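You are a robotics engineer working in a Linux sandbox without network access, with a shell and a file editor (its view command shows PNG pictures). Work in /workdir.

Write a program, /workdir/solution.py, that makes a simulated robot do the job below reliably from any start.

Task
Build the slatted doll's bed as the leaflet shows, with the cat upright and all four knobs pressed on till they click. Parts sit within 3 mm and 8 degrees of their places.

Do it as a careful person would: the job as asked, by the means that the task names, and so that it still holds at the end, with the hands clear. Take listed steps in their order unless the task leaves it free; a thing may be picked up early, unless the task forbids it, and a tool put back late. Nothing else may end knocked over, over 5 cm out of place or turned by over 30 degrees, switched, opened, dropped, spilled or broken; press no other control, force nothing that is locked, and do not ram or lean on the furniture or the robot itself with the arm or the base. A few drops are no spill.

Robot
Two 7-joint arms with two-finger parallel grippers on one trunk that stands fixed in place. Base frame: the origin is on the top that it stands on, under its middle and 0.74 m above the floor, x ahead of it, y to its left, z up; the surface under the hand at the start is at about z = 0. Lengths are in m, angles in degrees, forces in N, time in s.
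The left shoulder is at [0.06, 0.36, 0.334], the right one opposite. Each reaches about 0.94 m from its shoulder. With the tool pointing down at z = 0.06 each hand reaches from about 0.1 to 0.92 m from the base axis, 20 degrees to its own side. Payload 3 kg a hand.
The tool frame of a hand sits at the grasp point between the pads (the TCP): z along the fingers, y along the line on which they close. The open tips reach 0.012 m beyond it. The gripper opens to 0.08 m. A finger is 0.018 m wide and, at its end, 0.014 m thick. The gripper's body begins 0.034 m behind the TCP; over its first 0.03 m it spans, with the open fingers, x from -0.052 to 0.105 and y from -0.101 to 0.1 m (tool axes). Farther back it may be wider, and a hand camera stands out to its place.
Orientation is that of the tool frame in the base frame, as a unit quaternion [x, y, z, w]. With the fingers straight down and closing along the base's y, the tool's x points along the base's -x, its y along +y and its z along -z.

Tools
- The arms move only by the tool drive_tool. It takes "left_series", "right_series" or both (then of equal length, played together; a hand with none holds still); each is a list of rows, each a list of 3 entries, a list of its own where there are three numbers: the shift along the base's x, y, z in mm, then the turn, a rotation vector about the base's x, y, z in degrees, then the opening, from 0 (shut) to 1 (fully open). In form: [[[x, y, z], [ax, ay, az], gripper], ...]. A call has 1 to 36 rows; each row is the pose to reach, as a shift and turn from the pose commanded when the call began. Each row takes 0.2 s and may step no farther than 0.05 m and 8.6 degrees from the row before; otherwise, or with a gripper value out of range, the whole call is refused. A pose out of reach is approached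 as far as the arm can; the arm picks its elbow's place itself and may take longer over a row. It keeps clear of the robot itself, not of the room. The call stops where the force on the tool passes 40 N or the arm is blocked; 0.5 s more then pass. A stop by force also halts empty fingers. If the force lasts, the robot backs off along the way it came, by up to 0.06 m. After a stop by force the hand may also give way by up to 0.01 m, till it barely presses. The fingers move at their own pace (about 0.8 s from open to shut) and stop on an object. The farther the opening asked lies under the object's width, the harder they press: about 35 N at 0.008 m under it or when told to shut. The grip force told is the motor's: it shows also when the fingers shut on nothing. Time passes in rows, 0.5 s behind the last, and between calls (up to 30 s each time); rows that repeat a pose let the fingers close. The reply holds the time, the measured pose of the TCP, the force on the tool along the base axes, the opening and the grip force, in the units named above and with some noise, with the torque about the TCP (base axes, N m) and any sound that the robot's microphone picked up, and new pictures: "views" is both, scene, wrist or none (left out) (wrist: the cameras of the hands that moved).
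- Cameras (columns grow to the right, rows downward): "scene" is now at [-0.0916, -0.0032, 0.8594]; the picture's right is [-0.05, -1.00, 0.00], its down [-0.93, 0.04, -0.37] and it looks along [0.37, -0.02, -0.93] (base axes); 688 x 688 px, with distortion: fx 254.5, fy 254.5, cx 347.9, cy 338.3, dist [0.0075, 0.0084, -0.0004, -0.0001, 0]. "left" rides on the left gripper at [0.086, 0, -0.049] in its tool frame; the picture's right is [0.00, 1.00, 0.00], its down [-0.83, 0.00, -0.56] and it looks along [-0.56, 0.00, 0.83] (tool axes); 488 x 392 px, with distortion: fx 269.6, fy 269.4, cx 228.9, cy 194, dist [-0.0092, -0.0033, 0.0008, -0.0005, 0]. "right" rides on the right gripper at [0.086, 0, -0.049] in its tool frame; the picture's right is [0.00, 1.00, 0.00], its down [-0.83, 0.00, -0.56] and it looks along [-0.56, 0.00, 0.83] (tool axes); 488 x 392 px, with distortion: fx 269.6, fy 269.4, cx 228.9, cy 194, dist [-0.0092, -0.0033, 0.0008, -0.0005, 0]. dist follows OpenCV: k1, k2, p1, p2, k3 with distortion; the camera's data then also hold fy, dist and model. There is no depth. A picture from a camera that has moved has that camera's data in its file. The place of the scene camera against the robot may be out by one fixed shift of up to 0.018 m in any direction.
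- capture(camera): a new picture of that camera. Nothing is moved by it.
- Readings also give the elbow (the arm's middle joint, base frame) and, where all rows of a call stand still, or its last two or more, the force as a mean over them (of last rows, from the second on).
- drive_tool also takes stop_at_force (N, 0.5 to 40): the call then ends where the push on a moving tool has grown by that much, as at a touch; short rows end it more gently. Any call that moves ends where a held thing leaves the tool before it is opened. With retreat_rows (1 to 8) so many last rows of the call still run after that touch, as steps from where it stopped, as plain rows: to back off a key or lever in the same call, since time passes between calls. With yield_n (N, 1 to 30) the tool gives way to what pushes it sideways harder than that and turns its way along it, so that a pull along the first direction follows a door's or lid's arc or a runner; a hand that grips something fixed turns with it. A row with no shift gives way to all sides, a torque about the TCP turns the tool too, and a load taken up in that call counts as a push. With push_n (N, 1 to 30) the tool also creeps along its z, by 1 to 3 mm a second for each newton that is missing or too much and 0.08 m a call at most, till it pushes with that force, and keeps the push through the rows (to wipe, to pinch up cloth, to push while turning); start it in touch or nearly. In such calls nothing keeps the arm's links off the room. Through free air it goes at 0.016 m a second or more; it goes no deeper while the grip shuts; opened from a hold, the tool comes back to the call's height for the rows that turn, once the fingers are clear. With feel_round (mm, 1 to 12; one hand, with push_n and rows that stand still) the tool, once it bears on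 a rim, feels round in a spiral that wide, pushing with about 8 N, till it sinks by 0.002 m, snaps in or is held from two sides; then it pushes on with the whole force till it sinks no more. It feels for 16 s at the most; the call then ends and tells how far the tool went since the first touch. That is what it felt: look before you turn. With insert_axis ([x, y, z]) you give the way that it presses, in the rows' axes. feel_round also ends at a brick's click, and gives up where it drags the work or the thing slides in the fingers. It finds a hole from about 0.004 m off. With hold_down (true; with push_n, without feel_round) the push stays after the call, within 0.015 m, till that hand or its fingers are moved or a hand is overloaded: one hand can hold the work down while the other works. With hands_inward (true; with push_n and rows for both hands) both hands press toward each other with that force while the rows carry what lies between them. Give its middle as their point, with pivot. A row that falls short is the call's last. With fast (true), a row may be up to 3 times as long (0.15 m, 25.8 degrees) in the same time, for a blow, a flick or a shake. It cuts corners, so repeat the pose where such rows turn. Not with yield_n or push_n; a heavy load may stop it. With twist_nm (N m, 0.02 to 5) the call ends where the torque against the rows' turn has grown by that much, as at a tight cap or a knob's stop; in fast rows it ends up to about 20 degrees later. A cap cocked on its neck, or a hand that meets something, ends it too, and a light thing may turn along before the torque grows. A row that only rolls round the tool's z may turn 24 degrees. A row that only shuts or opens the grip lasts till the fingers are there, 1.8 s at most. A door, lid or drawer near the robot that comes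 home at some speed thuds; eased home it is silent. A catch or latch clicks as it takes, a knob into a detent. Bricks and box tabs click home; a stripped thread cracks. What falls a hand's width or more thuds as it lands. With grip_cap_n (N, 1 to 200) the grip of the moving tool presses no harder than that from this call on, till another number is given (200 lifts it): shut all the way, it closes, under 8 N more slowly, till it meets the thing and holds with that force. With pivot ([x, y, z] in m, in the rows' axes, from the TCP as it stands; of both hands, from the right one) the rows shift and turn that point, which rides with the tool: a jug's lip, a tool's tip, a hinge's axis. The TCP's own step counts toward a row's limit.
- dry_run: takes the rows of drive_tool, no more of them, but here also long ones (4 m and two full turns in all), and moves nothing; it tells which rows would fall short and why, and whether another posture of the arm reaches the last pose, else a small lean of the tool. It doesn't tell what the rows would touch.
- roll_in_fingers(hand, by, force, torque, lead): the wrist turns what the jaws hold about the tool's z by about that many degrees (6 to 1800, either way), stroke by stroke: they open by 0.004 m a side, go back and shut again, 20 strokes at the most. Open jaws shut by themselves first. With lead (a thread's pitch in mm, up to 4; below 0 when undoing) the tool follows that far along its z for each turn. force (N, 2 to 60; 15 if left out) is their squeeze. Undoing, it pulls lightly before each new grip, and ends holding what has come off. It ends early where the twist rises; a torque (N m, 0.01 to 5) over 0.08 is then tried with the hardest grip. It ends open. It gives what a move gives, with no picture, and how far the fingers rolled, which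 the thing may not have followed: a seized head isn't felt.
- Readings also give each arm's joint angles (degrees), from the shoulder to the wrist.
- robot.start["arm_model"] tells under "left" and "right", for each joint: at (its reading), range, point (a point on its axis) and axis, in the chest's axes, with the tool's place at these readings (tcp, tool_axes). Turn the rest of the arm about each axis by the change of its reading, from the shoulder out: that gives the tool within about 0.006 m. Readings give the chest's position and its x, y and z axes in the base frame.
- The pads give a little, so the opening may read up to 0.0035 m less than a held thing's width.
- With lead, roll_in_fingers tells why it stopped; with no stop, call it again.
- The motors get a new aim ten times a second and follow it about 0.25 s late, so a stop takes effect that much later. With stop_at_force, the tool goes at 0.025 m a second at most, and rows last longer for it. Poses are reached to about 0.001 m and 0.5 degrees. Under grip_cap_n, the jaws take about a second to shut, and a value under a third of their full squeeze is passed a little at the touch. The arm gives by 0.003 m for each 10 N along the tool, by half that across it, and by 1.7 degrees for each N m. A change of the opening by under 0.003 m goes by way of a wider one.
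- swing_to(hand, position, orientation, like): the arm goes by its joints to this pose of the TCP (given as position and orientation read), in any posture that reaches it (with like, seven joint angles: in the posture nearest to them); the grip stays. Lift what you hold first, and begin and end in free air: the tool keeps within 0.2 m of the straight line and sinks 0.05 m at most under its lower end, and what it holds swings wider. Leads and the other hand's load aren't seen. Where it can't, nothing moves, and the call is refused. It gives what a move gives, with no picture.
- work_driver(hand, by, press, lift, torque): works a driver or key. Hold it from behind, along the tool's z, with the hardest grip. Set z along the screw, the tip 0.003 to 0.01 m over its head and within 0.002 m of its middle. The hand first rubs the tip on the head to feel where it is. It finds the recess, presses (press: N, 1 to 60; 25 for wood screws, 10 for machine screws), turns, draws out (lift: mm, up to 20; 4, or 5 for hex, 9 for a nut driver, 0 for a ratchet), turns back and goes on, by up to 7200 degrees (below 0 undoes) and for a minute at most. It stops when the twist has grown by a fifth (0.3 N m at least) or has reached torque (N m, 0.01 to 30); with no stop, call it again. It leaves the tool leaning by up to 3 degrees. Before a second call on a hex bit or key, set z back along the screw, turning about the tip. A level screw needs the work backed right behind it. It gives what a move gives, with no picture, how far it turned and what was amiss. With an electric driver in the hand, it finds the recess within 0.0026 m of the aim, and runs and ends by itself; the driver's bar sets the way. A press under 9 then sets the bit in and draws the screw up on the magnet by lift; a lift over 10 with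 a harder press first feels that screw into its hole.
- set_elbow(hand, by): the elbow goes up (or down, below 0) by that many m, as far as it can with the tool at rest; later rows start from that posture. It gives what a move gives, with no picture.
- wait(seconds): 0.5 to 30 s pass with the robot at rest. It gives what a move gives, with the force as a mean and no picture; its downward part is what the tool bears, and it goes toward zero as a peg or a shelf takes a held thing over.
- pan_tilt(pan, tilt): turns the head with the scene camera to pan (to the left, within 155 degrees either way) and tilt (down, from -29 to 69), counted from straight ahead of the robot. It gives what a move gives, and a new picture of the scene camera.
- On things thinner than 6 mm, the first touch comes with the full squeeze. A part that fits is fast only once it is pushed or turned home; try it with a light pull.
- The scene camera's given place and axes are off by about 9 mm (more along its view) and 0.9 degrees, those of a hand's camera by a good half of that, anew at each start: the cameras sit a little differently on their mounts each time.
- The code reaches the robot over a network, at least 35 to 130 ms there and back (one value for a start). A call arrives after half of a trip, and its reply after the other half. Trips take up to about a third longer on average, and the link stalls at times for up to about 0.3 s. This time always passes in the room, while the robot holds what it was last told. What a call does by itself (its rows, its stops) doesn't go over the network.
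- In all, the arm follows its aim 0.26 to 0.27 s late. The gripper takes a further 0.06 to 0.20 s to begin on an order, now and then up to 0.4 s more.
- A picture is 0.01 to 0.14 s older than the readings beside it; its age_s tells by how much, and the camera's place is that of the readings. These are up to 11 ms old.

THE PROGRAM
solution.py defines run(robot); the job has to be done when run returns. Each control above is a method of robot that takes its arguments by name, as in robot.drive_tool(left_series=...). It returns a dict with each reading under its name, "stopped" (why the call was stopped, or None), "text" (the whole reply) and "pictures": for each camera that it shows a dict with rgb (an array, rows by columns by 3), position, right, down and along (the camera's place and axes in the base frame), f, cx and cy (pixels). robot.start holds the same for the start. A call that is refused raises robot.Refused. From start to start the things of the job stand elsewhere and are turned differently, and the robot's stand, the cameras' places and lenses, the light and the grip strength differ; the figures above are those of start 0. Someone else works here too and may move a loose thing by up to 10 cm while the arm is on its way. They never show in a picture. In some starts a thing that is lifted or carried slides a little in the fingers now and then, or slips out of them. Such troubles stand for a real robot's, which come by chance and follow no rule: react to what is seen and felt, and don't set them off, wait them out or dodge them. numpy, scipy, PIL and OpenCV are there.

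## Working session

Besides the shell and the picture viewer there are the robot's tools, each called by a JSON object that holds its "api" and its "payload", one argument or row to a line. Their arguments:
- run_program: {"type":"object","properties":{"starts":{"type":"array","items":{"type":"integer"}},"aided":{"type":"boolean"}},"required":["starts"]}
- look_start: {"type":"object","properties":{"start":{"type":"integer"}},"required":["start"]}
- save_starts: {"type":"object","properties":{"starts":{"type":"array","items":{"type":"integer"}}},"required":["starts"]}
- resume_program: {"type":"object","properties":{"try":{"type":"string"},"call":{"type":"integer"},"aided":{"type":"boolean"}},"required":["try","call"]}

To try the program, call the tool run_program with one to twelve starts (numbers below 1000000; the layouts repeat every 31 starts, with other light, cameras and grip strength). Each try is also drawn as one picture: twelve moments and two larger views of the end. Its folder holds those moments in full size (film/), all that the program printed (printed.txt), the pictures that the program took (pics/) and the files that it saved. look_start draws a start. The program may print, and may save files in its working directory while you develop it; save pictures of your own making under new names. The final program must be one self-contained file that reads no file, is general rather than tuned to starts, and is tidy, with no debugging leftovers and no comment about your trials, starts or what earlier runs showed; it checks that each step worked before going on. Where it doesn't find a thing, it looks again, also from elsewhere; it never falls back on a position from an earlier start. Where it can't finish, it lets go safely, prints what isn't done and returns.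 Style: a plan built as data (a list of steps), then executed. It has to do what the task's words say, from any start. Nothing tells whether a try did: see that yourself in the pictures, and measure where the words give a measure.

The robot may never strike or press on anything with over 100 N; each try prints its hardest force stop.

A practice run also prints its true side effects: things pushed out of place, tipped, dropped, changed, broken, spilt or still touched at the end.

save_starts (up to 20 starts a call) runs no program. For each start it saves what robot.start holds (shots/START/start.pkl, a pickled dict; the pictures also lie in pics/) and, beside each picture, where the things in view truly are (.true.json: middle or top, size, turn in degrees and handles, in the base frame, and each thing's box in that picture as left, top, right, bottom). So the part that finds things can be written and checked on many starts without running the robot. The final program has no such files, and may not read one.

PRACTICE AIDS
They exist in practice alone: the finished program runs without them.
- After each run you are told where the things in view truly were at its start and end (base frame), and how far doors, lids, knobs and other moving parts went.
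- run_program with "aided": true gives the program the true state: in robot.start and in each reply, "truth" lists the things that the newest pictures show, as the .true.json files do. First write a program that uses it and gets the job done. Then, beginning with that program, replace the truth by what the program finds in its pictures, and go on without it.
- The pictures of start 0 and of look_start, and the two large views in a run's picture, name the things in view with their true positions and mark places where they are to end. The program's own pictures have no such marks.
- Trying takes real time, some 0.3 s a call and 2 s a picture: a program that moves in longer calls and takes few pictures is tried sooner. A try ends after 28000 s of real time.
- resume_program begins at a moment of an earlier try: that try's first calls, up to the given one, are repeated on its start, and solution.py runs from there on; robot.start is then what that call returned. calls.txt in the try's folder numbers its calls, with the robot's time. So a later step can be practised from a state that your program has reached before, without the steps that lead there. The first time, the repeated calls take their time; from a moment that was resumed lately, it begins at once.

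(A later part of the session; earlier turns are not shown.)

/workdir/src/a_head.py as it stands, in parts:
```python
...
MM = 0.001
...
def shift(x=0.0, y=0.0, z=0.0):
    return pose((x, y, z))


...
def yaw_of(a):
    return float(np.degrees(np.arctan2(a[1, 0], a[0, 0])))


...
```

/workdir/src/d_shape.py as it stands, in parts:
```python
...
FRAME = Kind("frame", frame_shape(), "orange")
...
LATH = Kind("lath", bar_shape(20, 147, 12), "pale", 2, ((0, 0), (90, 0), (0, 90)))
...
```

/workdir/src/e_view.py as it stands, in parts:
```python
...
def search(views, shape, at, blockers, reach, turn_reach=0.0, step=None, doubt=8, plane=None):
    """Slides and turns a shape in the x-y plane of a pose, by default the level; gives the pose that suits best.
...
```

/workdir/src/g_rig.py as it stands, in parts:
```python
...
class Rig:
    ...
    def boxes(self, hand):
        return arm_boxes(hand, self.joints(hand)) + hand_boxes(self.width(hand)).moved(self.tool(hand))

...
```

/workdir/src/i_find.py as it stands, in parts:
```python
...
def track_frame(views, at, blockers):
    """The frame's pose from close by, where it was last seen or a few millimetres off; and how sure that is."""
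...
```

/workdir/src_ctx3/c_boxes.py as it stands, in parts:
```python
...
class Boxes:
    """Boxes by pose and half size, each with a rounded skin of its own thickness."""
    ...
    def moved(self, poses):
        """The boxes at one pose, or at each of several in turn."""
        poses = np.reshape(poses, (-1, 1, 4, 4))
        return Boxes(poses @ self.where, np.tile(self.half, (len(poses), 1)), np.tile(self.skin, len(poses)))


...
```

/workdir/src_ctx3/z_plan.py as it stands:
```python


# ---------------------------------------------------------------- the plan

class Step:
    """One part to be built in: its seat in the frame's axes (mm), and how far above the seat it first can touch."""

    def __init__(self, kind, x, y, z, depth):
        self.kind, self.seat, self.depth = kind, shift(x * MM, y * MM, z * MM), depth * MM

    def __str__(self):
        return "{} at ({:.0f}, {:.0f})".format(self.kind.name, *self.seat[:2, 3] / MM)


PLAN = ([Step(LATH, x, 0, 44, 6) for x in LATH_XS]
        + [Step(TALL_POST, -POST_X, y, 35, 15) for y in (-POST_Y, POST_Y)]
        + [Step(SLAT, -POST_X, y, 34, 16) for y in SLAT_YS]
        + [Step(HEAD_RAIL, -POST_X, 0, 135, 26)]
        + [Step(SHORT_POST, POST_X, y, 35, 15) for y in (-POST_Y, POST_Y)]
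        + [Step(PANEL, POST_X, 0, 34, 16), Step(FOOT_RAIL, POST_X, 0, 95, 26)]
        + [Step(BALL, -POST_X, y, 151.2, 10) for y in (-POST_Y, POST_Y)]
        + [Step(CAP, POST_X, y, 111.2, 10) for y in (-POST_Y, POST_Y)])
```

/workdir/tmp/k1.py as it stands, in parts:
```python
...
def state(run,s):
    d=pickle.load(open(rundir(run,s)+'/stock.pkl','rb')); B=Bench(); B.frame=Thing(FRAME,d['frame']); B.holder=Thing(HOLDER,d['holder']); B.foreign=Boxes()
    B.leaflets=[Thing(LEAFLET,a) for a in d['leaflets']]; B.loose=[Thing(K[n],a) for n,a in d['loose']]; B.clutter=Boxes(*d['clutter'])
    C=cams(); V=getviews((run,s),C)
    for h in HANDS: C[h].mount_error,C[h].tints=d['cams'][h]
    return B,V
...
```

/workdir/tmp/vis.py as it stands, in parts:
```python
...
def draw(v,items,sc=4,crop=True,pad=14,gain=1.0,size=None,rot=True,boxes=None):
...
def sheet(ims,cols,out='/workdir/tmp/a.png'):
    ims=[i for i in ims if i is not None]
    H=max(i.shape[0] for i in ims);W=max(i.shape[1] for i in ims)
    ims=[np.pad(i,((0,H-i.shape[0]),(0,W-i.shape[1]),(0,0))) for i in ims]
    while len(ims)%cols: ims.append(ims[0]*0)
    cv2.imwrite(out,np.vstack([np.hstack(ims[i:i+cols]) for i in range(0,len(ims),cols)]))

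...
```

```bash
cd /workdir; cut -c1-260 runs/030_start3111/log.txt | head -120
```

```text
calibrated 0.97 8 85.7

DRAG holder [ 15. -26.   0.] slat r 86 c11.8 seen 0.71 p0.94 s0.9 [ 1.2 -3.4] seen 0.64 p0.95 s0.9 [-2.   3.2] w-0.2  slid [ 14.3 -25.8   0. ] [-1.3  4.1  0.6] None
lath [-40.   0.] r 155 c3.1 seen 0.63 p0.91 s1.0 [ 0.7 -0.3] seen 0.58 p0.93 s1.0 [ 0.7 -1. ] w-0.7  | frame 0.95 [-0.1  0. ] 0.05 hand 0.69/0.74 > [0.2 0.  0. ] 
 CHECK frame 0.95 | 0.63 [-0.3 -1.3 -1.1] 2.1
lath [40.  0.] l 193 c0.4 seen 0.66 p0.61 s1.0 [ 0.3 -0.6] seen 0.64 p0.93 s1.0 [-0.2  0.2] w-0.7  | frame 0.96 [0.4 0.3] 0.04 hand 0.64/0.73 > [-0.   0.2  0.3] 
 CHECK frame 0.98 | 0.65 [-0.2 -1.2 -0.6] 1.9 | 0.56 [ 0.4 -0.3 -1.8] 2.3
lath [0. 0.] l 233 c1.5 seen 0.74 p0.93 s1.0 [0.6 0.2] seen 0.56 p0.93 s1.0 [-0.4 -0.6] w-0.8  | frame 0.92 [0.4 0.5] 0.05 hand 0.60/0.69 > [ 0.1 -0.3  3.2] feel 7 [ 0.6 -0.7 -0.4] 
 CHECK frame 0.98 | 0.62 [ 0.1 -0.7 -1. ] 1.2 | 0.66 [-0.1 -0.7 -1.6] 2.9 | 0.67 [ 0.2  0.  -1.3] 1.5
 CHECK frame 0.96 | 0.54 [-0.2 -0.6 -0.8] 1.4
lath [80.  0.] l 276 c3.2 seen 0.68 p0.93 s1.0 [-1.5  0.1] seen 0.65 p0.93 s1.0 [-0.5  0.2] lead w-1.3  | frame 0.94 [0.1 0. ] 0.01 hand 0.70/0.75 > [0.2 0.5 0.6] 
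 CHECK frame 0.97 | 0.70 [ 0.1 -0.7 -1.5] 1.7 | 0.62 [-0.2 -0.3 -0.9] 1.0 | 0.55 [ 0.3  0.1 -1.4] 1.4 | 0.69 [-0.1 -0.9 -1.3] 1.6
DRAG lath [-47.  17.   0.] lath l 312 c11.1 seen 0.53 p0.72 s1.0 [-0.2  0.1] seen 0.64 p0.91 s1.0 [0.  1.6] press [ 0.3  0.2 -0.4] slid [-46.8  17.   -0. ] [-0.1  0.2  3.3] None  gone lath 0.27 [ 0.422 -0.012  0.006]
  fallen lath [0.82 0.27] (array([ 0.442, -0.019,  0.006]), array([0., 0., 1.]))

DRAG lath [-13. -22.   0.] lath l 384 c6.8 seen 0.78 p0.82 s1.0 [ 0.6 -1.4] seen 0.71 p0.76 s1.0 [-0.2  0.6] press [ 0.7  0.  -0.5] slid [-13.5 -22.1  -0. ] [-0.2  1.2  3.6] None
lath [-80.   0.] r 447 c6.2 seen 0.68 p0.77 s0.8 [-0.8  0.8] seen 0.74 p0.84 s1.0 [ 0.5 -1.6] w-1.0  | frame 0.90 [-0.7  0.1] 0.04 hand 0.53/0.68 > [ 0.2 -0.4  3.8] feel 9 [-2.8 -5.6  0.2] 
 CHECK frame 0.96 | 0.63 [-0.  -0.3 -1. ] 1.2 | 0.69 [-0.3  0.  -1.2] 1.4 | 0.53 [-0.2  0.1 -0.4] 1.2 | 0.48 [1.8 1.5 6.5] 7.0 | 0.82 [ 0.1 -0.7 -1.4] 1.4
 CHECK frame 0.94 | 0.35 [-0.1 -0.8  3.4] 3.8
 CHECK frame 0.95 | 0.40 [-0.1 -0.5  3.6] 3.6 | 0.80 [-3.1  0.1  0.2] 4.7 ALL painted 0.83
 ! Misplaced('a lath is not in its seat') 497.2 [ 0.376 -0.021  0.159]

DRAG frame [-30.  52.   0.] lath r 516 c8.2 | frame 0.93 [-0.3 -0.1] 0.06 w-0.7  slid [-30.5  51.3   0. ] [ 0.3 -2.2  1. ] None  gone lath 0.17 [0.355 0.023 0.05 ]
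  fallen lath [0.32 0.45] (array([0.297, 0.081, 0.07 ]), array([-0.9 , -0.  ,  0.43]))

DRAG frame [-28.  10.   0.] lath r 579 c20.5 | frame 0.95 [ 0.4 -0.1] 0.01 w-0.5  slid [-28.6  11.    0. ] [ 0.1 -1.   0. ] None
DRAG frame [ -5. -30.   0.] lath r 639 c20.9 | frame 0.89 [-0.2 -0.1] 0.0 w-0.6  slid [ -4.7 -28.3   0. ] [ 1.2  1.6 -0.2] None  gone lath 0.29 [0.301 0.084 0.07 ]
  fallen lath [0.39 0.29 0.39] (array([0.282, 0.054, 0.006]), array([0., 0., 1.]))
  whole table

DRAG frame [-10. -59.   0.] lath r 748 c11.8 | frame 0.85 [0.3 0.1] 0.02 w-0.9  slid [ -9.9 -57.2   0. ] [0.3 2.6 1.3] None
lath [80.  0.] r 812 c12.8 seen 0.15 p0.20 s0.8 [ 2.9 -3.7]
 ! Misplaced('a lath is not where it was') 816.4 [0.287 0.059 0.091]
  fallen lath [0.47 0.2  0.58] (array([ 0.294, -0.004,  0.016]), array([ 0.05, -0.01,  1.  ]))

DRAG frame [46. 39.  0.] lath r 834 c10.1 | frame 0.89 [-0.3  0. ] 0.01 w-0.8  slid [1.9 1.9 0. ] [1.9 1.1 0.9] stopped in row 2 (right hand): the force on the tool changed by as much as was asked; the commanded pose now lies on the row's line, as far along as
DRAG frame [46. 39.  0.] lath r 898 c10.1 | frame 0.89 [-0.2 -0. ] 0.03 w-1.3  slid [4.5 4.7 0. ] [1.5 2.2 0.5] stopped in row 3 (right hand): the force on the tool changed by as much as was asked; the commanded pose now lies on the row's line, as far along as
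  fallen lath [0.36 0.27 0.53] (array([0.274, 0.008, 0.011]), array([-0.98,  0.01, -0.21]))

DRAG frame [-17. -98.   0.] lath r 961 c21.0 | frame 0.91 [ 0.2 -0.1] 0.0 w-1.1  slid [-17.5 -99.2  -0. ] [0.1 2.6 0.5] None  gone lath 0.06 [0.274 0.008 0.011]
  fallen lath [0.44 0.06 0.62] (array([ 0.255, -0.098,  0.015]), array([-0.98, -0.  , -0.22]))

DRAG frame [50. 87.  0.] lath l 1029 c20.2 | frame 0.88 [0.1 0.1] 0.0 w-1.0  slid [49.5 86.   0. ] [-0.9 -0.7  0.8] None  gone lath 0.04 [ 0.255 -0.098  0.015]
  fallen lath [0.5  0.04 0.62] (array([0.304, 0.   , 0.011]), array([-0.97,  0.  , -0.22]))

DRAG frame [-17. -98.   0.] lath r 1105 c20.8 | frame 0.85 [-0.2 -0.2] 0.04 w-1.1  slid [-18.3 -98.3   0. ] [0.3 2.9 1.3] None  gone lath 0.05 [0.304 0.    0.011]
  fallen lath [0.41 0.05 0.55] (array([ 0.267, -0.095,  0.058]), array([ 0.26, -0.  ,  0.97]))

DRAG frame [15. 26.  0.] lath l 1178 c7.5 | frame 0.95 [ 0.  -0.3] 0.01 w-1.0  slid [15.2 25.5  0. ] [-1.3 -1.8 -1. ] None
lath [80.  0.] l 1252 c7.2 seen 0.23 p0.22 s0.9 [-4.4  5.3]
 ! Misplaced('a lath is not where it was') 1256.4 [ 0.266 -0.095  0.143]
  fallen lath [0.46 0.  ] (array([ 0.346, -0.086,  0.01 ]), array([-1.,  0.,  0.]))

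DRAG frame [-17. -98.   0.] lath l 1276 c19.0 | frame 0.92 [0.4 0.1] 0.01 w-0.8  slid [-12.9 -75.2   0. ] [-1.1 -3.   1.3] stopped in row 17 (left hand): the force on the tool changed by as much as was asked; the commanded pose now lies on the row's line, as f
  fallen lath [0.48 0.13 0.63] (array([ 0.288, -0.152,  0.013]), array([-0.97,  0.03,  0.22]))

DRAG frame [ 17. -98.   0.] lath l 1343 c21.8 | frame 0.89 [ 0.2 -0.1] 0.01 w-0.5  slid [ 1.1 -8.9  0. ] [ 0.1 -2.8 -0.3] stopped in row 4 (left hand): the force on the tool changed by as much as was asked; the commanded pose now lies on the row's line, as far
DRAG frame [ 17. -98.   0.] lath l 1412 c21.4 | frame 0.81 [ 0.5 -0.3] 0.07 w-0.9  slid [ 18.3 -98.2   0. ] [2.2 6.5 1.9] None  gone lath 0.01 [ 0.292 -0.154  0.013]
  fallen lath [0.4  0.01 0.21] (array([ 0.3  , -0.254,  0.006]), array([0., 0., 1.]))
  whole table

DRAG frame [ 5. 30.  0.] lath l 1542 c36.4 | frame 0.87 [ 0.4 -0.6] 0.02 w-0.9  slid [ 5.6 29.2  0. ] [-1.2 -2.3  0.6] None  gone lath 0.06 [ 0.324 -0.27   0.01 ]
  fallen lath [0.49 0.06 0.52] (array([ 0.333, -0.235,  0.06 ]), array([ 0.47, -0.1 ,  0.88]))

DRAG frame [ -5. -30.   0.] lath l 1615 c19.2 | frame 0.82 [-0.  -0.7] 0.1 w-0.9  slid [ -5.4 -29.4   0. ] [1.8 1.6 0.4] None
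lath [80.  0.] l 1690 c22.5 seen 0.33 p0.72 s1.0 [-3.3  5.2] seen 0.29 p0.93 s0.9 [ 5.  -5.2]
 ! Misplaced("the hand did not get down to a lath (stopped in row 10 (left hand): the force on the tool changed by as much as was asked; the commanded pose now lies on the row's line, as far along as the tool got)") 1716.6 [ 0.312 -0.289  0.107]

lath [80.  0.] l 1744 c22.5 seen 0.33 p0.73 s1.0 [-3.   4.8] seen 0.22 p0.59 s0.7 [-1.3 -3.5] w-19.8 
 ! Misplaced('the fingers did not close on a lath') 1774.1 [ 0.36  -0.187  0.116]

lath [80.  0.] l 1798 c19.6 seen 0.34 p0.72 s1.0 [-2.8  5.2] seen 0.36 p0.68 s0.9 [ 4.6 -5.6] w-20.0 
 ! Misplaced('the fingers did not close on a lath') 1819.8 [ 0.367 -0.185  0.117]

lath [80.  0.] l 1840 c22.6 seen 0.47 p0.80 s1.0 [3.1 1. ] seen 0.18 p0.61 s0.8 [-4.6  5.5]
 ! Misplaced('a lath is not where it was') 1861.4 [ 0.364 -0.192  0.118]
  fallen lath [0.52 0.28 0.  ] (array([ 0.329, -0.272,  0.006]), array([0., 0., 1.]))

DRAG frame [15. 26.  0.] lath l 1887 c32.4 | frame 0.86 [0.5 0.1] 0.02 w-0.8  slid [14.3 26.2  0. ] [-1.6 -1.9  0.5] None  gone lath 0.18 [ 0.329 -0.272  0.006]
  fallen lath [0.43 0.18 0.2 ] (array([ 0.317, -0.237,  0.006]), array([0., 0., 1.]))
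```

```bash
cd /workdir && for s in 15 21 30 3109 6219 3112 6200 6203 6205 6216 6224; do echo "== $s"; grep -E '^ !|DRAG|PRESS|look:|pluck| rest ' runs/030_start$s/log.txt | cut -c1-170 | head -24; done
```

```text
== 15
 ! Dropped('left') 296.6 [ 0.264 -0.207  0.057]
 ! Dropped('right') 810.6 [ 0.492 -0.208  0.177]
PRESS r 978 | frame 0.90 [-0.1 -0.2] 0.05 w-2.6  press 8 [278.9 -50.7 174.4] ['snap']
== 21
short post rest r 90 c6.8 seen 0.69 p0.90 s1.0 [-0.8  0.4] seen 0.65 p0.93 s1.0 [-0.8 -0.8] w-0.5  down [-0.   0.1 -0.2]
 ! Trouble('a lath would not go in') 166.0 [0.368 0.334 0.086]
lath rest r 166 c0.4 down [ 0.2 -1.3 -0. ]
lath rest r 335 c18.0 seen 0.66 p0.93 s1.0 [0.4 1. ] seen 0.63 p0.93 s1.0 [-0.3  0.5] w-1.0  down [0.1 2.8 0.1]
foot rail rest l 781 c21.0 seen 0.64 p0.72 s1.0 [-0.4 -0.1] seen 0.74 p0.91 s0.7 [-0.4  0.2] w-0.8  down [ 1.   1.3 -2.3]
ball knob rest r 900 c14.4 seen 0.53 p0.83 s1.0 [-1.4 -1.5] seen 0.71 p0.87 s1.0 [0.7 1. ] w-2.2  down [ 1.3  1.2 -0.1]
== 30
 ! Trouble('a lath would not go in') 295.0 [0.316 0.107 0.087]
lath rest l 295 c0.4 down [ 0.5 -1.1  0.2]
 ! Trouble('a tall post would not go in') 437.1 [0.382 0.193 0.16 ]
tall post rest r 437 c1.6 down [-0.1 -0.2 11.1]
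 ! Trouble('the left arm did not get there (None)') 794.0 [ 0.246 -0.052  0.12 ]
 ! Trouble('a short post would not go in') 861.0 [ 0.246 -0.042  0.118]
short post rest l 861 c0.4 down [-0.6 -1.  13.4]
 ! Trouble('there is no free way for the right arm') 948.0 [0.258 0.324 0.112]
 ! Trouble('there is no free way for the right arm') 948.0 [0.258 0.324 0.112]
panel rest r 948 c5.2 > [ 0.   0.9 -0.1] 
 ! Misplaced('no hand can bring a ball knob to its seat') 1094.8 [0.247 0.195 0.217]
 lead refused lead lead  look: there is no free way for the right arm
  look: there is no free way for the right arm
 ! Misplaced('no hand can bring a ball knob to its seat') 1177.6 [0.239 0.22  0.257]
 lead refused  look: there is no free way for the right arm
  look: there is no free way for the right arm
  look: there is no free way for the right arm
 ! Misplaced('no hand can bring a ball knob to its seat') 1257.7 [0.272 0.316 0.21 ]
  look: there is no free way for the right arm
 ! Misplaced('no hand can bring a ball knob to its seat') 1332.3 [0.273 0.316 0.21 ]
 ! Misplaced('no hand can bring a ball knob to its seat') 1415.9 [0.273 0.316 0.21 ]
 lead refused lead refused refused  look: there is no free way for the right arm
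 ! Misplaced('no hand can bring a ball knob to its seat') 1506.7 [0.273 0.317 0.209]
 ! Misplaced('no hand can bring a ball knob to its seat') 1591.4 [0.273 0.316 0.21 ]
== 3109
DRAG holder [ 15. -26.   0.] slat r 85 c12.5 seen 0.57 p0.86 s0.9 [ 1.8 -4.7] seen 0.00 p0.00 s0.0 [3.1 3.1] w-0.2  slid [ 13.  -24.6   0. ] [-1.2  4.6  0.2] None
 ! Misplaced('a panel is not in its seat') 726.4 [ 0.348 -0.035  0.177]
== 6219
DRAG holder [ 23. -19.   0.] tall post r 84 c11.9 seen 0.80 p0.92 s1.0 [ 0.3 -0. ] seen 0.67 p0.62 s1.0 [-0.5 -0.3] w-0.3  slid [ 20.8 -17.8   0. ] [-3.   2.9  1. ] None
DRAG holder [20.  0.  0.] tall post r 154 c7.2 seen 0.58 p0.92 s1.0 [-0.1  0.8] seen 0.50 p0.64 s1.0 [ 0.4 -1.2] w-0.5  slid [17.8  1.4  0. ] [-5.3  0.   2.4] None
 ! Misplaced('a lath is not where it was') 337.8 [ 0.311 -0.224  0.057]
 ! Misplaced('the hand did not get down to a panel (None)') 764.3 [0.246 0.285 0.112]
== 3112
 ! Trouble('there is no free way for the left arm') 114.0 [0.097 0.111 0.147]
 ! Trouble('a lath would not go in') 152.3 [0.307 0.52  0.086]
lath rest l 152 c1.9 down [-0.3 -0.1 -0.7]
 ! Trouble('there is no free way for the left arm') 241.5 [0.023 0.186 0.099]
lath rest r 411 c31.0 seen 0.51 p0.69 s1.0 [0.2 2.4]
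 ! Trouble('there is no free way for the right arm') 423.2 [0.099 0.109 0.147]
 ! Trouble('there is no free way for the left arm') 469.5 [0.142 0.198 0.053]
lath rest r 470 c31.5 seen 0.52 p0.69 s1.0 [-0.7 -5.4] seen 0.70 p0.84 s0.9 [-1.6 -0.1] w-0.7  lead down [ 0.9 -0.5  0.9]
DRAG frame [15. 26.  0.] lath l 576 c40.7 | frame 0.87 [ 0.2 -1.5] 0.01 w-0.9  slid [14.4 24.7  0. ] [-2.4 -3.1  3. ] None
lath rest l 651 c33.3 seen 0.80 p0.87 s1.0 [-1.  1.] seen 0.64 p0.93 s0.8 [1.5 0.2] w-0.9  down [-1.1  0.8 -0.1]
 ! Trouble('there is no free way for the left arm') 759.6 [0.342 0.476 0.147]
lath rest l 760 c0.0 down [0.3 0.3 0.1]
 ! Misplaced('a lath is not where it was') 782.7 [0.458 0.05  0.057]
 ! Refusal('swing_to was refused: it found no way there; nothing moved') 846.2 [0.322 0.461 0.089]
 ! Trouble('there is no free way for the left arm') 872.9 [0.324 0.472 0.127]
== 6200
 ! Trouble('there is no free way for the right arm') 701.0 [0.29  0.326 0.112]
panel rest r 701 c3.0 > [-0.5 -0.2 -0.2] 
 ! Trouble('there is no free way for the right arm') 729.6 [0.291 0.335 0.106]
panel rest r 730 c2.9 > [-0.4  0.3 -0.2] 
 ! Misplaced('a ball knob is not where it was') 861.0 [0.467 0.099 0.065]
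== 6203
 ! Misplaced("the hand did not get down to a lath (stopped in row 2 (right hand): the force on the tool changed by as much as was asked; the commanded pose now lies on th
DRAG lath [-38. -32.   0.] lath r 279 c10.1 seen 0.63 p0.68 s1.0 [0.1 0.2] seen 0.00 p0.00 s0.0 [0. 0.] press [ 0.8  0.4 -0.8] slid [-38.  -32.5  -0. ] [ 0.8 -0.2  2.8] N
 ! Trouble('a lath would not go in') 388.6 [0.278 0.261 0.082]
lath rest r 389 c0.5 down [ 0.  -0.5  7.9]
== 6205
 ! Refusal('swing_to was refused: it found no way there; nothing moved') 312.6 [ 0.23  -0.362  0.055]
 ! Trouble('there is no free way for the left arm') 398.9 [ 0.48  -0.31   0.255]
== 6216
 ! Trouble('there is no free way for the left arm') 290.0 [ 0.324 -0.386  0.232]
DRAG frame [30.  0.  0.] lath r 618 c8.8 | frame 0.82 [0.  0.4] 0.07 w-0.5  slid [29.1 -0.4  0. ] [-2.3  1.  -0.4] None
 ! Misplaced('the hand did not get down to a flat knob (stopped in row 9 (left hand): the arm was blocked (forearm on something outside); the commanded pose is now the me
 ! Misplaced('the hand did not get down to a flat knob (stopped in row 8 (left hand): the arm was blocked (forearm on something outside); the commanded pose is now the me
== 6224
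```

```bash
cd /workdir && cat tmp/vis.py tmp/tl.py tmp/lg.py; cat src/e_view.py
```

```text
import sys; sys.path.insert(0,'/workdir/tmp')
from lg import *
import glob
exec(''.join(open(f).read() for f in sorted(glob.glob('/workdir/src/[a-y]_*.py'))))
ERR0={'left':np.array([.58,-1.27,-3.13,6.15,6.29,2.37])*1e-3,'right':np.array([3.28,2.08,-2.14,8.83,3.01,0])*1e-3,'scene':np.zeros(6)}
def cams(err=None):
    c={h:Camera() for h in HANDS}
    for h in HANDS:
        if err is not None: c[h].mount_error=err[h]
    return c
def rtool(r,h): return pose(r[h+'_position'],Rotation.from_quat(r[h+'_orientation']).as_matrix())
def getviews(run,C,only=None):
    V=[];last=None
    for i,(n,kw,r) in enumerate(load(run)):
        if 'left_position' in r: last=r
        if n!='capture' or (only is not None and not only(i,len(V))): continue
        for h,p in r.get('pictures',{}).items():
            if h=='scene': continue
            o=OTHER[h]; q=last[o+'_joint angles']
            body=MAST+PEDESTALS+arm_boxes(o,q)+hand_boxes(last[o+'_grip_width']).moved(rtool(last,o))+finger_boxes(last[h+'_grip_width']).moved(rtool(last,h))
            v=View(p,C[h],rtool(last,h),body); v.name=h; v.rgb=p['rgb']; v.call=i; v.r=last; V.append(v)
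    return V
def draw(v,items,sc=4,crop=True,pad=14,gain=1.0,size=None,rot=True,boxes=None):
    im=cv2.resize(np.clip(v.rgb[...,::-1]*gain,0,255).astype('u1'),None,fx=sc,fy=sc,interpolation=cv2.INTER_CUBIC); allp=[]
    for it in items:
        shape,at=it[:2]; bl=it[2] if len(it)>2 else Boxes()
        P,uv,n=visible_edges(v,shape,at,bl); allp.append(uv)
        for u in uv: cv2.circle(im,tuple(int(round(c*4)) for c in (u+0.5)*sc-0.5),4,(0,0,255),-1,cv2.LINE_AA,2)
    for w,h in (zip(boxes.where,boxes.half+boxes.skin[:,None]) if boxes is not None else ()):
        if (apply(inverse(v.camera),apply(w,CORNERS*h))[:,2]<0.02).any(): continue
        c=(v.project(apply(w,CORNERS*h))+0.5)*sc-0.5
        for i in range(8):
            for b in (1,2,4):
                if not i&b: cv2.line(im,tuple(int(a) for a in c[i]),tuple(int(a) for a in c[i|b]),(0,255,0),1,cv2.LINE_AA)
    if crop:
        allp=np.concatenate(allp)
        if len(allp)==0: return None
        lo=np.maximum(allp.min(0)-pad,0)*sc; hi=(allp.max(0)+pad)*sc
        im=im[int(lo[1]):int(hi[1]),int(lo[0]):int(hi[0])]
    if size: 
        k=size/max(im.shape[:2]); im=cv2.resize(im,None,fx=k,fy=k,interpolation=cv2.INTER_AREA if k<1 else cv2.INTER_CUBIC)
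    return np.ascontiguousarray(im[::-1,::-1]) if rot and v.name!='scene' else im
def sheet(ims,cols,out='/workdir/tmp/a.png'):
    ims=[i for i in ims if i is not None]
    H=max(i.shape[0] for i in ims);W=max(i.shape[1] for i in ims)
    ims=[np.pad(i,((0,H-i.shape[0]),(0,W-i.shape[1]),(0,0))) for i in ims]
    while len(ims)%cols: ims.append(ims[0]*0)
    cv2.imwrite(out,np.vstack([np.hstack(ims[i:i+cols]) for i in range(0,len(ims),cols)]))

KIND={'doll bed frame':FRAME,'bed lath':LATH,'headboard slat':SLAT,'footboard panel':PANEL,'tall bed post':TALL_POST,'short bed post':SHORT_POST,'head rail':HEAD_RAIL,'foot rail':FOOT_RAIL,'ball knob':BALL,'flat knob':CAP,'slat holder':HOLDER}
def truth_of(run):
    out=[]
    for n,kw,r in load(run):
        for t in r.get('truth') or []:
            if not any(t['name']==o['name'] and np.linalg.norm(np.subtract(t['centre'],o['centre']))<0.01 for o in out): out.append(t)
    return out
def true_pose(t):
    k=KIND[t['name']]; return shift(*t['centre'][:2])@turn('z',t['yaw'])
SURVEYS={s:14 for s in (0,12,16)}|{s:15 for s in (1,2,3,4,5,6,7,8,9,10,11,13)}
def zero(): return {k:np.zeros(6) for k in ERR0}
def calibrated(run):
    """views of a full run with cameras calibrated as in the run"""
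    C=cams(); V=getviews(run,C); n=next(i for i,v in enumerate(V) if v.r[v.name+'_grip_width']<.07 or i==len(V)-1)
    S=V[:n]; F=find([v for v in S if v.nominal[2,3]>.38][:11],FRAME,Boxes(),least=.2)[0][1]; F=calibrate(S[:11],F,Boxes())[0]; F=calibrate(S,F,Boxes())[0]
    F=max((track_frame(S[-6:],a,Boxes()) for a in (F,F@turn('z',180))),key=lambda f:f[1])[0]; F=calibrate(S,F,Boxes())[0]
    return V,F,n
# timeline: tl.py run start [from to]
from lg import *
L=load(int(sys.argv[1]),int(sys.argv[2])); a=int(sys.argv[3]) if len(sys.argv)>3 else 0; b=int(sys.argv[4]) if len(sys.argv)>4 else None
last=None;n=0
for i,(name,kw,r) in enumerate(L):
    if 'refused' not in r and name!='start': n+=1
    if i in range(len(L))[a:b]:
        h=kw.get('hand') or kw.get('camera') or ('left' if 'left_series' in kw else 'right')
        if 'refused' in r: print(i,name,h,'REFUSED',r['refused'],np.round(kw.get('position',0),3),np.round(kw.get('like',0)))
        elif name=='dry_run': print(i,n,'dry',r['text'][:150])
        elif name=='capture': print(i,n,'capture',h)
        else: print(i,n,name[:5],h[0],r['t'],np.round(r[h+'_position'],4),np.round(r[h+'_joint angles']).astype(int),'w',r[h+'_grip_width'],'F',r[h+'_ft_force'],(r['stopped'] or '')[:30],[l for l in r['text'].splitlines() if l.startswith('heard')] or '')
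import pickle,sys,numpy as np,glob
sys.path.insert(0,'/workdir')
np.set_printoptions(precision=4,suppress=True,linewidth=170)
def rundir(run,start=None):
    return sorted(glob.glob(f'/workdir/runs/{int(run):03d}_*' if start is None else f'/workdir/runs/{int(run):03d}_start{start}'))[0]
def load(run,start=None):
    if isinstance(run,tuple): run,start=run
    out=[]
    with open(rundir(run,start)+'/log.pkl','rb') as f:
        while True:
            try: out.append(pickle.load(f))
            except Exception: break
    return out


# ---------------------------------------------------------------- pictures and fitting shapes to them

TO_LINEAR = ((np.arange(256) / 255) ** 2.2).astype(np.float32)
PAINTS = {"table": [((0, 0, 0), (0.24, 0.3, 9))],
          "orange": [((0.76, -1.8, 0), (0.38, 0.9, 9))],
          "brown": [((0.68, -0.5, -0.8), (0.2, 0.3, 1.5))],
          "purple": [((0.47, 0.65, 0), (0.35, 0.35, 9))],
          "pink": [((1.05, 0.22, 0), (0.45, 0.25, 9))],
          "pale": [((0.37, -0.55, 0.3), (0.17, 0.25, 1.5)), ((0.52, -0.74, 0.4), (0.16, 0.22, 0.8))],
          "white": [((0.13, -0.09, 1.0), (0.2, 0.2, 0.8)), ((0.29, -0.19, 0.2), (0.17, 0.17, 0.65))]}


class Camera:
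    """What has been learnt of a camera: how it sits on its mount, and the tint that the table has in it."""

    def __init__(self):
        self.mount_error, self.tints = np.zeros(6), []


class View:
    """A picture from a hand's camera. What is learnt of that camera later on applies to it as well."""

    def __init__(self, picture, source, tool, body):
        axes = Rotation.from_matrix(np.array([picture["right"], picture["down"], picture["along"]]).T).as_matrix()
        self.lens, self.source, self.body = picture, source, body
        self.light = TO_LINEAR[picture["rgb"]]
        self.tool = pose(tool[:3, 3], axes @ MOUNT[:3, :3].T)
        self.nominal = self.tool @ MOUNT
        if self.nominal[2, 3] > 0.33:
            source.tints.append(np.median(self.log_colours()[:260:4, ::4].reshape(-1, 3), 0))

    @property
    def camera(self):
        return self.nominal @ twist(self.source.mount_error)

    def log_colours(self):
        """Per pixel the logarithms of red to green, of blue to green and of the brightness."""
        mix = np.float32([[1, -1, 0], [0, -1, 1], [1 / 3] * 3])
        return cv2.transform(np.log(cv2.GaussianBlur(self.light, (0, 0), 0.8) + 0.003), mix)

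    def colours(self):
        """The same, as differences from the table round about, which takes out the light and the camera's cast."""
        colours = self.log_colours()
        small, tint = colours[4::8, 4::8].copy(), np.median(self.source.tints, 0).astype(np.float32)
        table = np.zeros_like(small) + np.float32([tint[0], tint[1], np.median(small[..., 2])])
        width = min(0.05 * self.lens["f"] / self.nominal[2, 3] / 8, 12)
        for spread in ((0.17, 0.2, 9), (0.1, 0.12, 0.5), (0.08, 0.1, 0.35)):
            weight = np.exp(-0.5 * (((small - table) / np.float32(spread)) ** 2).sum(2, keepdims=True))
            table = ((cv2.GaussianBlur(small * weight, (0, 0), width) + 0.01 * table)
                     / (cv2.GaussianBlur(weight, (0, 0), width)[..., None] + 0.01))
        return colours - cv2.resize(table, colours.shape[1::-1])

    def uncovered(self, boxes):
        """A mask of the pixels that show neither these boxes nor the robot."""
        boxes, mask = boxes + self.body, np.ones(self.light.shape[:2], np.float32)
        own = CORNERS[:, None] * boxes.half[:, None, None] + boxes.skin[:, None, None, None] * STAR
        where = inverse(self.camera) @ boxes.where
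        for seen in own.reshape(len(boxes), -1, 3) @ where[:, :3, :3].transpose(0, 2, 1) + where[:, None, :3, 3]:
            if seen[:, 2].max() > 0.01:
                pixels = seen[:, :2] / np.maximum(seen[:, 2:], 0.01) * self.lens["f"] + [self.lens["cx"], self.lens["cy"]]
                cv2.fillConvexPoly(mask, cv2.convexHull(pixels.round().astype(np.int32)), 0)
        return mask

    def edge_field(self):
        """Per pixel, the doubled angle across the edge there as a vector: about 1 long on an edge of any contrast."""
        soft = cv2.GaussianBlur(np.log(self.light + 0.01), (0, 0), 0.7)
        across, down = (cv2.Scharr(soft, -1, *way, scale=1 / 32) for way in ((1, 0), (0, 1)))
        xx, yy, xy = (across * across).sum(2), (down * down).sum(2), (across * down).sum(2)
        level = 1.6 * cv2.GaussianBlur(xx + yy, (0, 0), 1.6) + 4 * np.median(xx + yy) + 0.001
        return np.dstack([xx - yy, 2 * xy]) / level[..., None]

    def project(self, points, camera=None):
        """Pixels of points in the base frame; far outside the picture for points that it can't show."""
        seen = apply(inverse(self.camera if camera is None else camera), points)
        depth = np.maximum(seen[..., 2], 0.005)
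        a, b = np.clip(seen[..., 0] / depth, -2, 2), np.clip(seen[..., 1] / depth, -2, 2)
        a = np.where(seen[..., 2] > 0.005, a, 2.0)
        k1, k2, p1, p2 = self.lens["dist"][:4]
        r2 = a * a + b * b
        bulge = 1 + k1 * r2 + k2 * r2 * r2
        u = self.lens["f"] * (a * bulge + 2 * p1 * a * b + p2 * (r2 + 2 * a * a)) + self.lens["cx"]
        v = self.lens["fy"] * (b * bulge + p1 * (r2 + 2 * b * b) + 2 * p2 * a * b) + self.lens["cy"]
        return np.stack([u, v], -1)

    def inside(self, pixels, border=2):
        height, width = self.light.shape[:2]
        return ((pixels >= border) & (pixels < [width - 1 - border, height - 1 - border])).all(-1)


def likeness(colours, paint):
    """How much colours, as differences from the table's, look like a paint: from 0 to 1."""
    misses = [(((colours - middle) / spread) ** 2).sum(-1) for middle, spread in np.float32(PAINTS[paint])]
    return 1 / (1 + np.min(misses, 0) ** 3)


def sample(image, pixels, method=cv2.INTER_LINEAR):
    """The image's values at a two-dimensional array of pixels."""
    pixels = pixels.astype(np.float32)
    return cv2.remap(image, pixels[..., 0], pixels[..., 1], method, borderMode=cv2.BORDER_REPLICATE)


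def visible_edges(view, shape, at, blockers, spacing=3.0):
    """Edge points (in the shape's axes) that the view shows, their pixels and their normals in the picture."""
    eye = view.camera[:3, 3]
    own_eye = apply(inverse(at), eye)
    points, tangents = shape.edges(own_eye, view.lens["f"], spacing)
    world = apply(at, points)
    pixels = view.project(world)
    run = view.project(apply(at, points + 1e-4 * tangents)) - pixels
    keep = view.inside(pixels) & (np.abs(run).max(1) > 0)
    keep[keep] = ~hidden(points[keep], own_eye, shape.cores, -0.4 * MM)
    keep[keep] = ~hidden(world[keep], eye, view.body + blockers, 0.7 * MM)
    run = unit(run[keep])
    return points[keep], pixels[keep], np.stack([-run[:, 1], run[:, 0]], 1)


def contrast_across(view, pixels, normals, reach):
    """The change of colour at quarter pixels along each normal, up to reach to both sides."""
    steps = np.arange(-reach - 1.0, reach + 1.01, 0.25)
    lines = pixels[:, None] + steps[None, :, None] * normals[:, None]
    along = normals[:, None, ::-1] * [1, -1]
    profile = sum(sample(view.light, lines + k * along, cv2.INTER_CUBIC) for k in (-1, 0, 1)) / 3
    profile /= np.sqrt(np.maximum(profile.mean(1, keepdims=True), 0) + 0.01)
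    return steps[2:-2], np.linalg.norm(profile[:, 4:] - profile[:, :-4], axis=2)


def match_edges(view, pixels, normals, reach):
    """How far along its normal each point's edge is in the picture, and how much that is worth (0 to 1)."""
    steps, change = contrast_across(view, pixels, normals, reach)
    middle = change[:, 2:-2]
    peaks = (middle >= change[:, 1:-3]) & (middle >= change[:, 3:-1])
    merit = peaks * np.sqrt(middle) * np.exp(-0.7 * (steps[2:-2] / reach) ** 2)
    rows, best = np.arange(len(pixels)), merit.argmax(1) + 2
    before, top, after = change[rows, best - 2], change[rows, best], change[rows, best + 2]
    offset = steps[best] + np.clip(0.25 * (before - after) / np.minimum(before - 2 * top + after, -1e-6), -0.3, 0.3)
    return offset, np.clip((top - 0.015) / 0.06, 0, 1) * (merit.max(1) > 0)


def fit(model, spread, reaches=(3.0, 2.0, 1.5)):
    """Fits parameters, expected at zero with this spread, to the edges in pictures.

    model(values) lists (view, camera pose, shape, its pose, boxes in the way).
    Returns the values, their covariance and the share of the edges that the pictures bear out.
    """
    spread = np.array(spread, float)
    values, information, agreement = np.zeros(len(spread)), np.eye(len(spread)), 0.0
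    for reach in reaches:
        matches = []
        for view, camera, shape, at, blockers in model(values * spread):
            seen_at = view.camera @ inverse(camera) @ at
            points, pixels, normals = visible_edges(view, shape, seen_at, blockers.moved(seen_at @ inverse(at)))
            offset, worth = match_edges(view, pixels, normals, reach) if len(points) else (np.zeros(0),) * 2
            matches.append((points, pixels + offset[:, None] * normals, normals, worth))
        worth = np.concatenate([m[3] for m in matches])
        if worth.sum() < 6:
            return values * spread, np.diag(spread ** 2), 0.0

        def misses(x):
            return np.concatenate([((view.project(apply(at, points), camera) - aim) * normals).sum(1)
                                   for (view, camera, _, at, _), (points, aim, normals, _) in
                                   zip(model(x * spread), matches)])

        miss = misses(values)
        slopes = np.stack([misses(values + 1e-3 * e) - miss for e in np.eye(len(values))], 1) / 1e-3
        step = np.zeros(len(values))
        for scale in np.geomspace(reach / 2, reach / 5, 6):
            weight = worth / (1 + ((miss + slopes @ step) / scale) ** 2) ** 1.5
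            information = (slopes.T * weight) @ slopes + np.eye(len(values))
            step = -np.linalg.solve(information, slopes.T @ (weight * miss) + values)
        values = values + step
        agreement = float((np.sqrt(worth) * (np.abs(miss + slopes @ step) < 0.8)).mean())
    return values * spread, np.linalg.inv(information) * np.outer(spread, spread), agreement


def search(views, shape, at, blockers, reach, turn_reach=0.0, step=None, doubt=8, plane=None):
    """Slides and turns a shape in the x-y plane of a pose, by default the level; gives the pose that suits best.

    The score is a mean over the edge points in view and so many more (doubt) that count for nothing.
    """
    plane = shift(*apply(at, shape.middle)) if plane is None else plane
    pixel_sizes = [np.linalg.norm(view.nominal[:3, 3] - plane[:3, 3]) / view.lens["f"] for view in views]
    step = step or max(reach / 8, 0.6 * min(pixel_sizes))
    line = np.arange(-np.ceil(reach / step), np.ceil(reach / step) + 1) * step
    slides = np.stack(np.meshgrid(line, line), -1).reshape(-1, 2)
    lever = np.linalg.norm(apply(inverse(plane) @ at, shape.corners)[:, :2], axis=1).max()
    count = int(np.ceil(np.radians(turn_reach) * lever / (1.5 * step)))
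    turned = [plane @ turn("z", angle) @ inverse(plane) @ at for angle in np.linspace(-turn_reach, turn_reach, 2 * count + 1)]
    total, counts = np.zeros((len(turned), len(slides))), np.full((len(turned), 1), doubt)
    for view, pixel in zip(views, pixel_sizes):
        field = None
        for k, candidate in enumerate(turned):
            points, pixels, normals = visible_edges(view, shape, candidate, blockers, max(2, shape.radius / pixel / 16))
            if not len(points):
                continue
            if field is None:
                field = cv2.GaussianBlur(view.edge_field, (0, 0), max(0.3, 0.5 * step / pixel))
            world = apply(candidate, points)
            slopes = np.stack([view.project(world + 1e-3 * e) - pixels for e in plane[:3, :2].T], 1) / 1e-3
            doubled = np.stack([normals[:, 0] ** 2 - normals[:, 1] ** 2, 2 * normals[:, 0] * normals[:, 1]], 1)
            total[k] += np.einsum("psk,pk->s", sample(field, pixels[:, None] + slides @ slopes), np.float32(doubled))
            counts[k] += len(points)
    i, j = np.unravel_index((total / counts).argmax(), total.shape)
    return shift(*plane[:3, :2] @ slides[j]) @ turned[i], float(total[i, j] / counts[i, 0])
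```

```bash
cd /workdir && cat > tmp/p1.py <<'E'
from k1 import *
B,V=state(30,3111)
W=[v for v in V if 470<v.r['t']<498]
print([(v.call,v.name,v.r['t']) for v in W])
F=B.frame.at
ims=[]
for v in W:
    F2=search([v],FRAME.shape,F,Boxes(),0.012,4.0)[0]; F2,sc=track_frame([v],F2,Boxes())
    print(sc,F2[:2,3],yaw_of(F2))
    ims.append(draw(v,[(LATH.shape,F2@shift(x*MM,0,.044),FRAME.shape.boxes.moved(F2)) for x in (80,)]+[(LATH.shape,F2@shift(-.08,0,.044),FRAME.shape.boxes.moved(F2))],size=760))
sheet(ims,2)
E
cd tmp && python p1.py; python tl.py 30 3111 215 262 | cut -c1-200
```

```text
[(223, 'right', 474.4), (230, 'right', 492.0), (232, 'right', 494.2), (234, 'right', 497.2)]
0.7861737608909607 [0.2819 0.0489] -16.101012793644255
0.8360032439231873 [0.2792 0.0449] -16.090219965921246
0.8733208179473877 [0.2794 0.045 ] -16.156006074488413
0.8754237294197083 [0.2793 0.0449] -16.130996041111406
215 214 swing r 463.1 [ 0.4344 -0.0525  0.0568] [ 38  22   1 137   3  25 -66] w 0.0313 F [0.3, -0.6, 0.2]  
216 215 drive r 465.5 [ 0.4337 -0.0538  0.0173] [ 37  28   2 136   3  20 -66] w 0.0313 F [0.3, 0.0, -0.1]  
217 216 drive r 466.7 [ 0.4337 -0.0538  0.0174] [ 37  28   2 136   3  20 -66] w 0.019 F [-0.3, -0.3, 1.4]  
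218 217 capture right
219 218 drive r 468.5 [ 0.4331 -0.0538  0.0559] [ 37  22   2 137   2  25 -65] w 0.0194 F [0.1, -1.2, -1.6]  
220 219 swing r 469.8 [ 0.4333 -0.0537  0.1156] [ 36  13   3 138   2  32 -65] w 0.0194 F [1.1, -0.9, 0.6]  
221 220 swing r 473.4 [0.2098 0.086  0.1464] [  56    6   15  143   -3   31 -180] w 0.0194 F [-0.7, -0.4, -0.2]  
222 221 swing r 474.4 [0.2104 0.0864 0.0862] [  64   15    7  143   -4   22 -179] w 0.0194 F [0.2, 0.4, 0.9]  
223 222 capture right
224 223 swing r 475.5 [0.2103 0.0878 0.0753] [  64   17    6  142   -5   21 -179] w 0.0194 F [0.6, -0.6, -0.6]  
225 224 drive r 478.7 [0.21   0.0869 0.0651] [  64   19    6  142   -6   20 -179] w 0.0191 F [-0.3, -0.3, 0.2] stopped in row 13 (right hand) 
226 225 drive r 487.4 [0.207  0.0819 0.0614] [  64   19    7  143   -7   19 -177] w 0.0188 F [-1.2, 0.4, 0.6] stopped in row 3 (right hand): 
227 226 drive r 488.4 [0.2071 0.0819 0.0614] [  64   19    7  143   -7   19 -177] w 0.023 F [0.6, 0.6, 0.5]  
228 227 drive r 489.9 [0.2069 0.0813 0.0873] [  63   14    8  144   -6   23 -178] w 0.023 F [0.0, 0.0, 0.3]  
229 228 swing r 492.0 [0.3276 0.0353 0.1595] [  58    6   -5  138   17   40 -124] w 0.023 F [0.3, 0.2, 0.7]  
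230 229 capture right
231 230 swing r 494.2 [0.3955 0.0492 0.1591] [  46   16    4  123    3   51 -166] w 0.023 F [0.1, -0.2, -0.5]  
232 231 capture right
233 232 swing r 497.2 [ 0.3757 -0.0208  0.1591] [ 33   2  13 146  20  28 -85] w 0.023 F [-0.1, -0.7, 0.7]  
234 233 capture right
235 234 swing r 499.5 [0.3938 0.0446 0.23  ] [  32    6   17  127    4   51 -133] w 0.023 F [0.7, 0.3, 0.7]  
236 235 capture right
237 236 swing r 505.6 [0.1639 0.0452 0.2302] [ 75 -14   2 151  -8  42  83] w 0.023 F [-0.6, 1.2, 0.0]  
238 237 capture right
239 238 swing r 506.9 [0.2145 0.0687 0.1998] [ 71  -4   0 145  -1  39  91] w 0.023 F [0.2, 0.3, 0.4]  
240 239 capture right
241 240 swing r 508.9 [0.2142 0.0209 0.1999] [ 71 -11  -3 153  -2  37  49] w 0.023 F [-0.5, 0.3, 0.0]  
242 241 capture right
243 242 swing r 513.0 [ 0.3286 -0.0042  0.2001] [ 66  -5 -14 147  -1  38 -82] w 0.023 F [0.0, -0.6, -0.1]  
244 243 capture right
245 244 swing r 515.5 [0.3445 0.0682 0.1995] [  66    6  -10  133    2   42 -145] w 0.023 F [0.8, 0.7, -0.6]  
246 245 capture right
247 246 swing r 549.5 [0.2791 0.045  0.1014] [ 64  12  -2 145   1  24 -13] w 0.023 F [-0.5, 0.1, 0.9]  
248 247 capture right
249 248 swing r 550.5 [0.2792 0.045  0.1014] [ 63  12  -2 145   1  24 -13] w 0.023 F [-0.4, -0.4, 0.3]  
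250 249 drive r 553.2 [0.279  0.0451 0.0605] [ 63  18  -1 144   1  18 -13] w 0.023 F [-0.9, -0.1, -0.2]  
251 250 drive r 554.2 [0.279  0.0451 0.0606] [ 63  18  -1 144   1  18 -13] w 0.0193 F [0.5, 0.8, -0.3]  
252 251 drive r 557.4 [0.2485 0.0964 0.0606] [ 68  22   0 138   0  21  -6] w 0.0193 F [0.3, -2.2, 1.0]  
253 252 drive r 558.5 [0.2482 0.0968 0.0606] [ 68  22   0 138   0  21  -6] w 0.0234 F [0.4, -0.2, 0.0]  
254 253 drive r 560.1 [0.2479 0.097  0.1005] [ 67  15   0 138   0  26  -6] w 0.0234 F [0.3, 0.6, 0.5]  
255 254 swing r 563.9 [0.3639 0.0964 0.2302] [  58    9   -3  122    7   52 -129] w 0.0234 F [-0.4, 0.7, 0.3]  
256 255 capture right
257 256 swing r 569.4 [0.1445 0.0482 0.2298] [ 72 -15   8 153  -4  39  58] w 0.0234 F [-0.2, 0.1, -0.3]  
258 257 capture right
259 258 swing r 570.8 [0.179  0.0902 0.2001] [ 68  -2   7 143  -1  39  71] w 0.0234 F [-0.1, 0.2, 0.2]  
260 259 capture right
261 260 swing r 572.4 [0.1837 0.0728 0.1996] [ 86  -5 -12 146  -3  38  56] w 0.0234 F [-0.2, -0.5, 0.2]  
```

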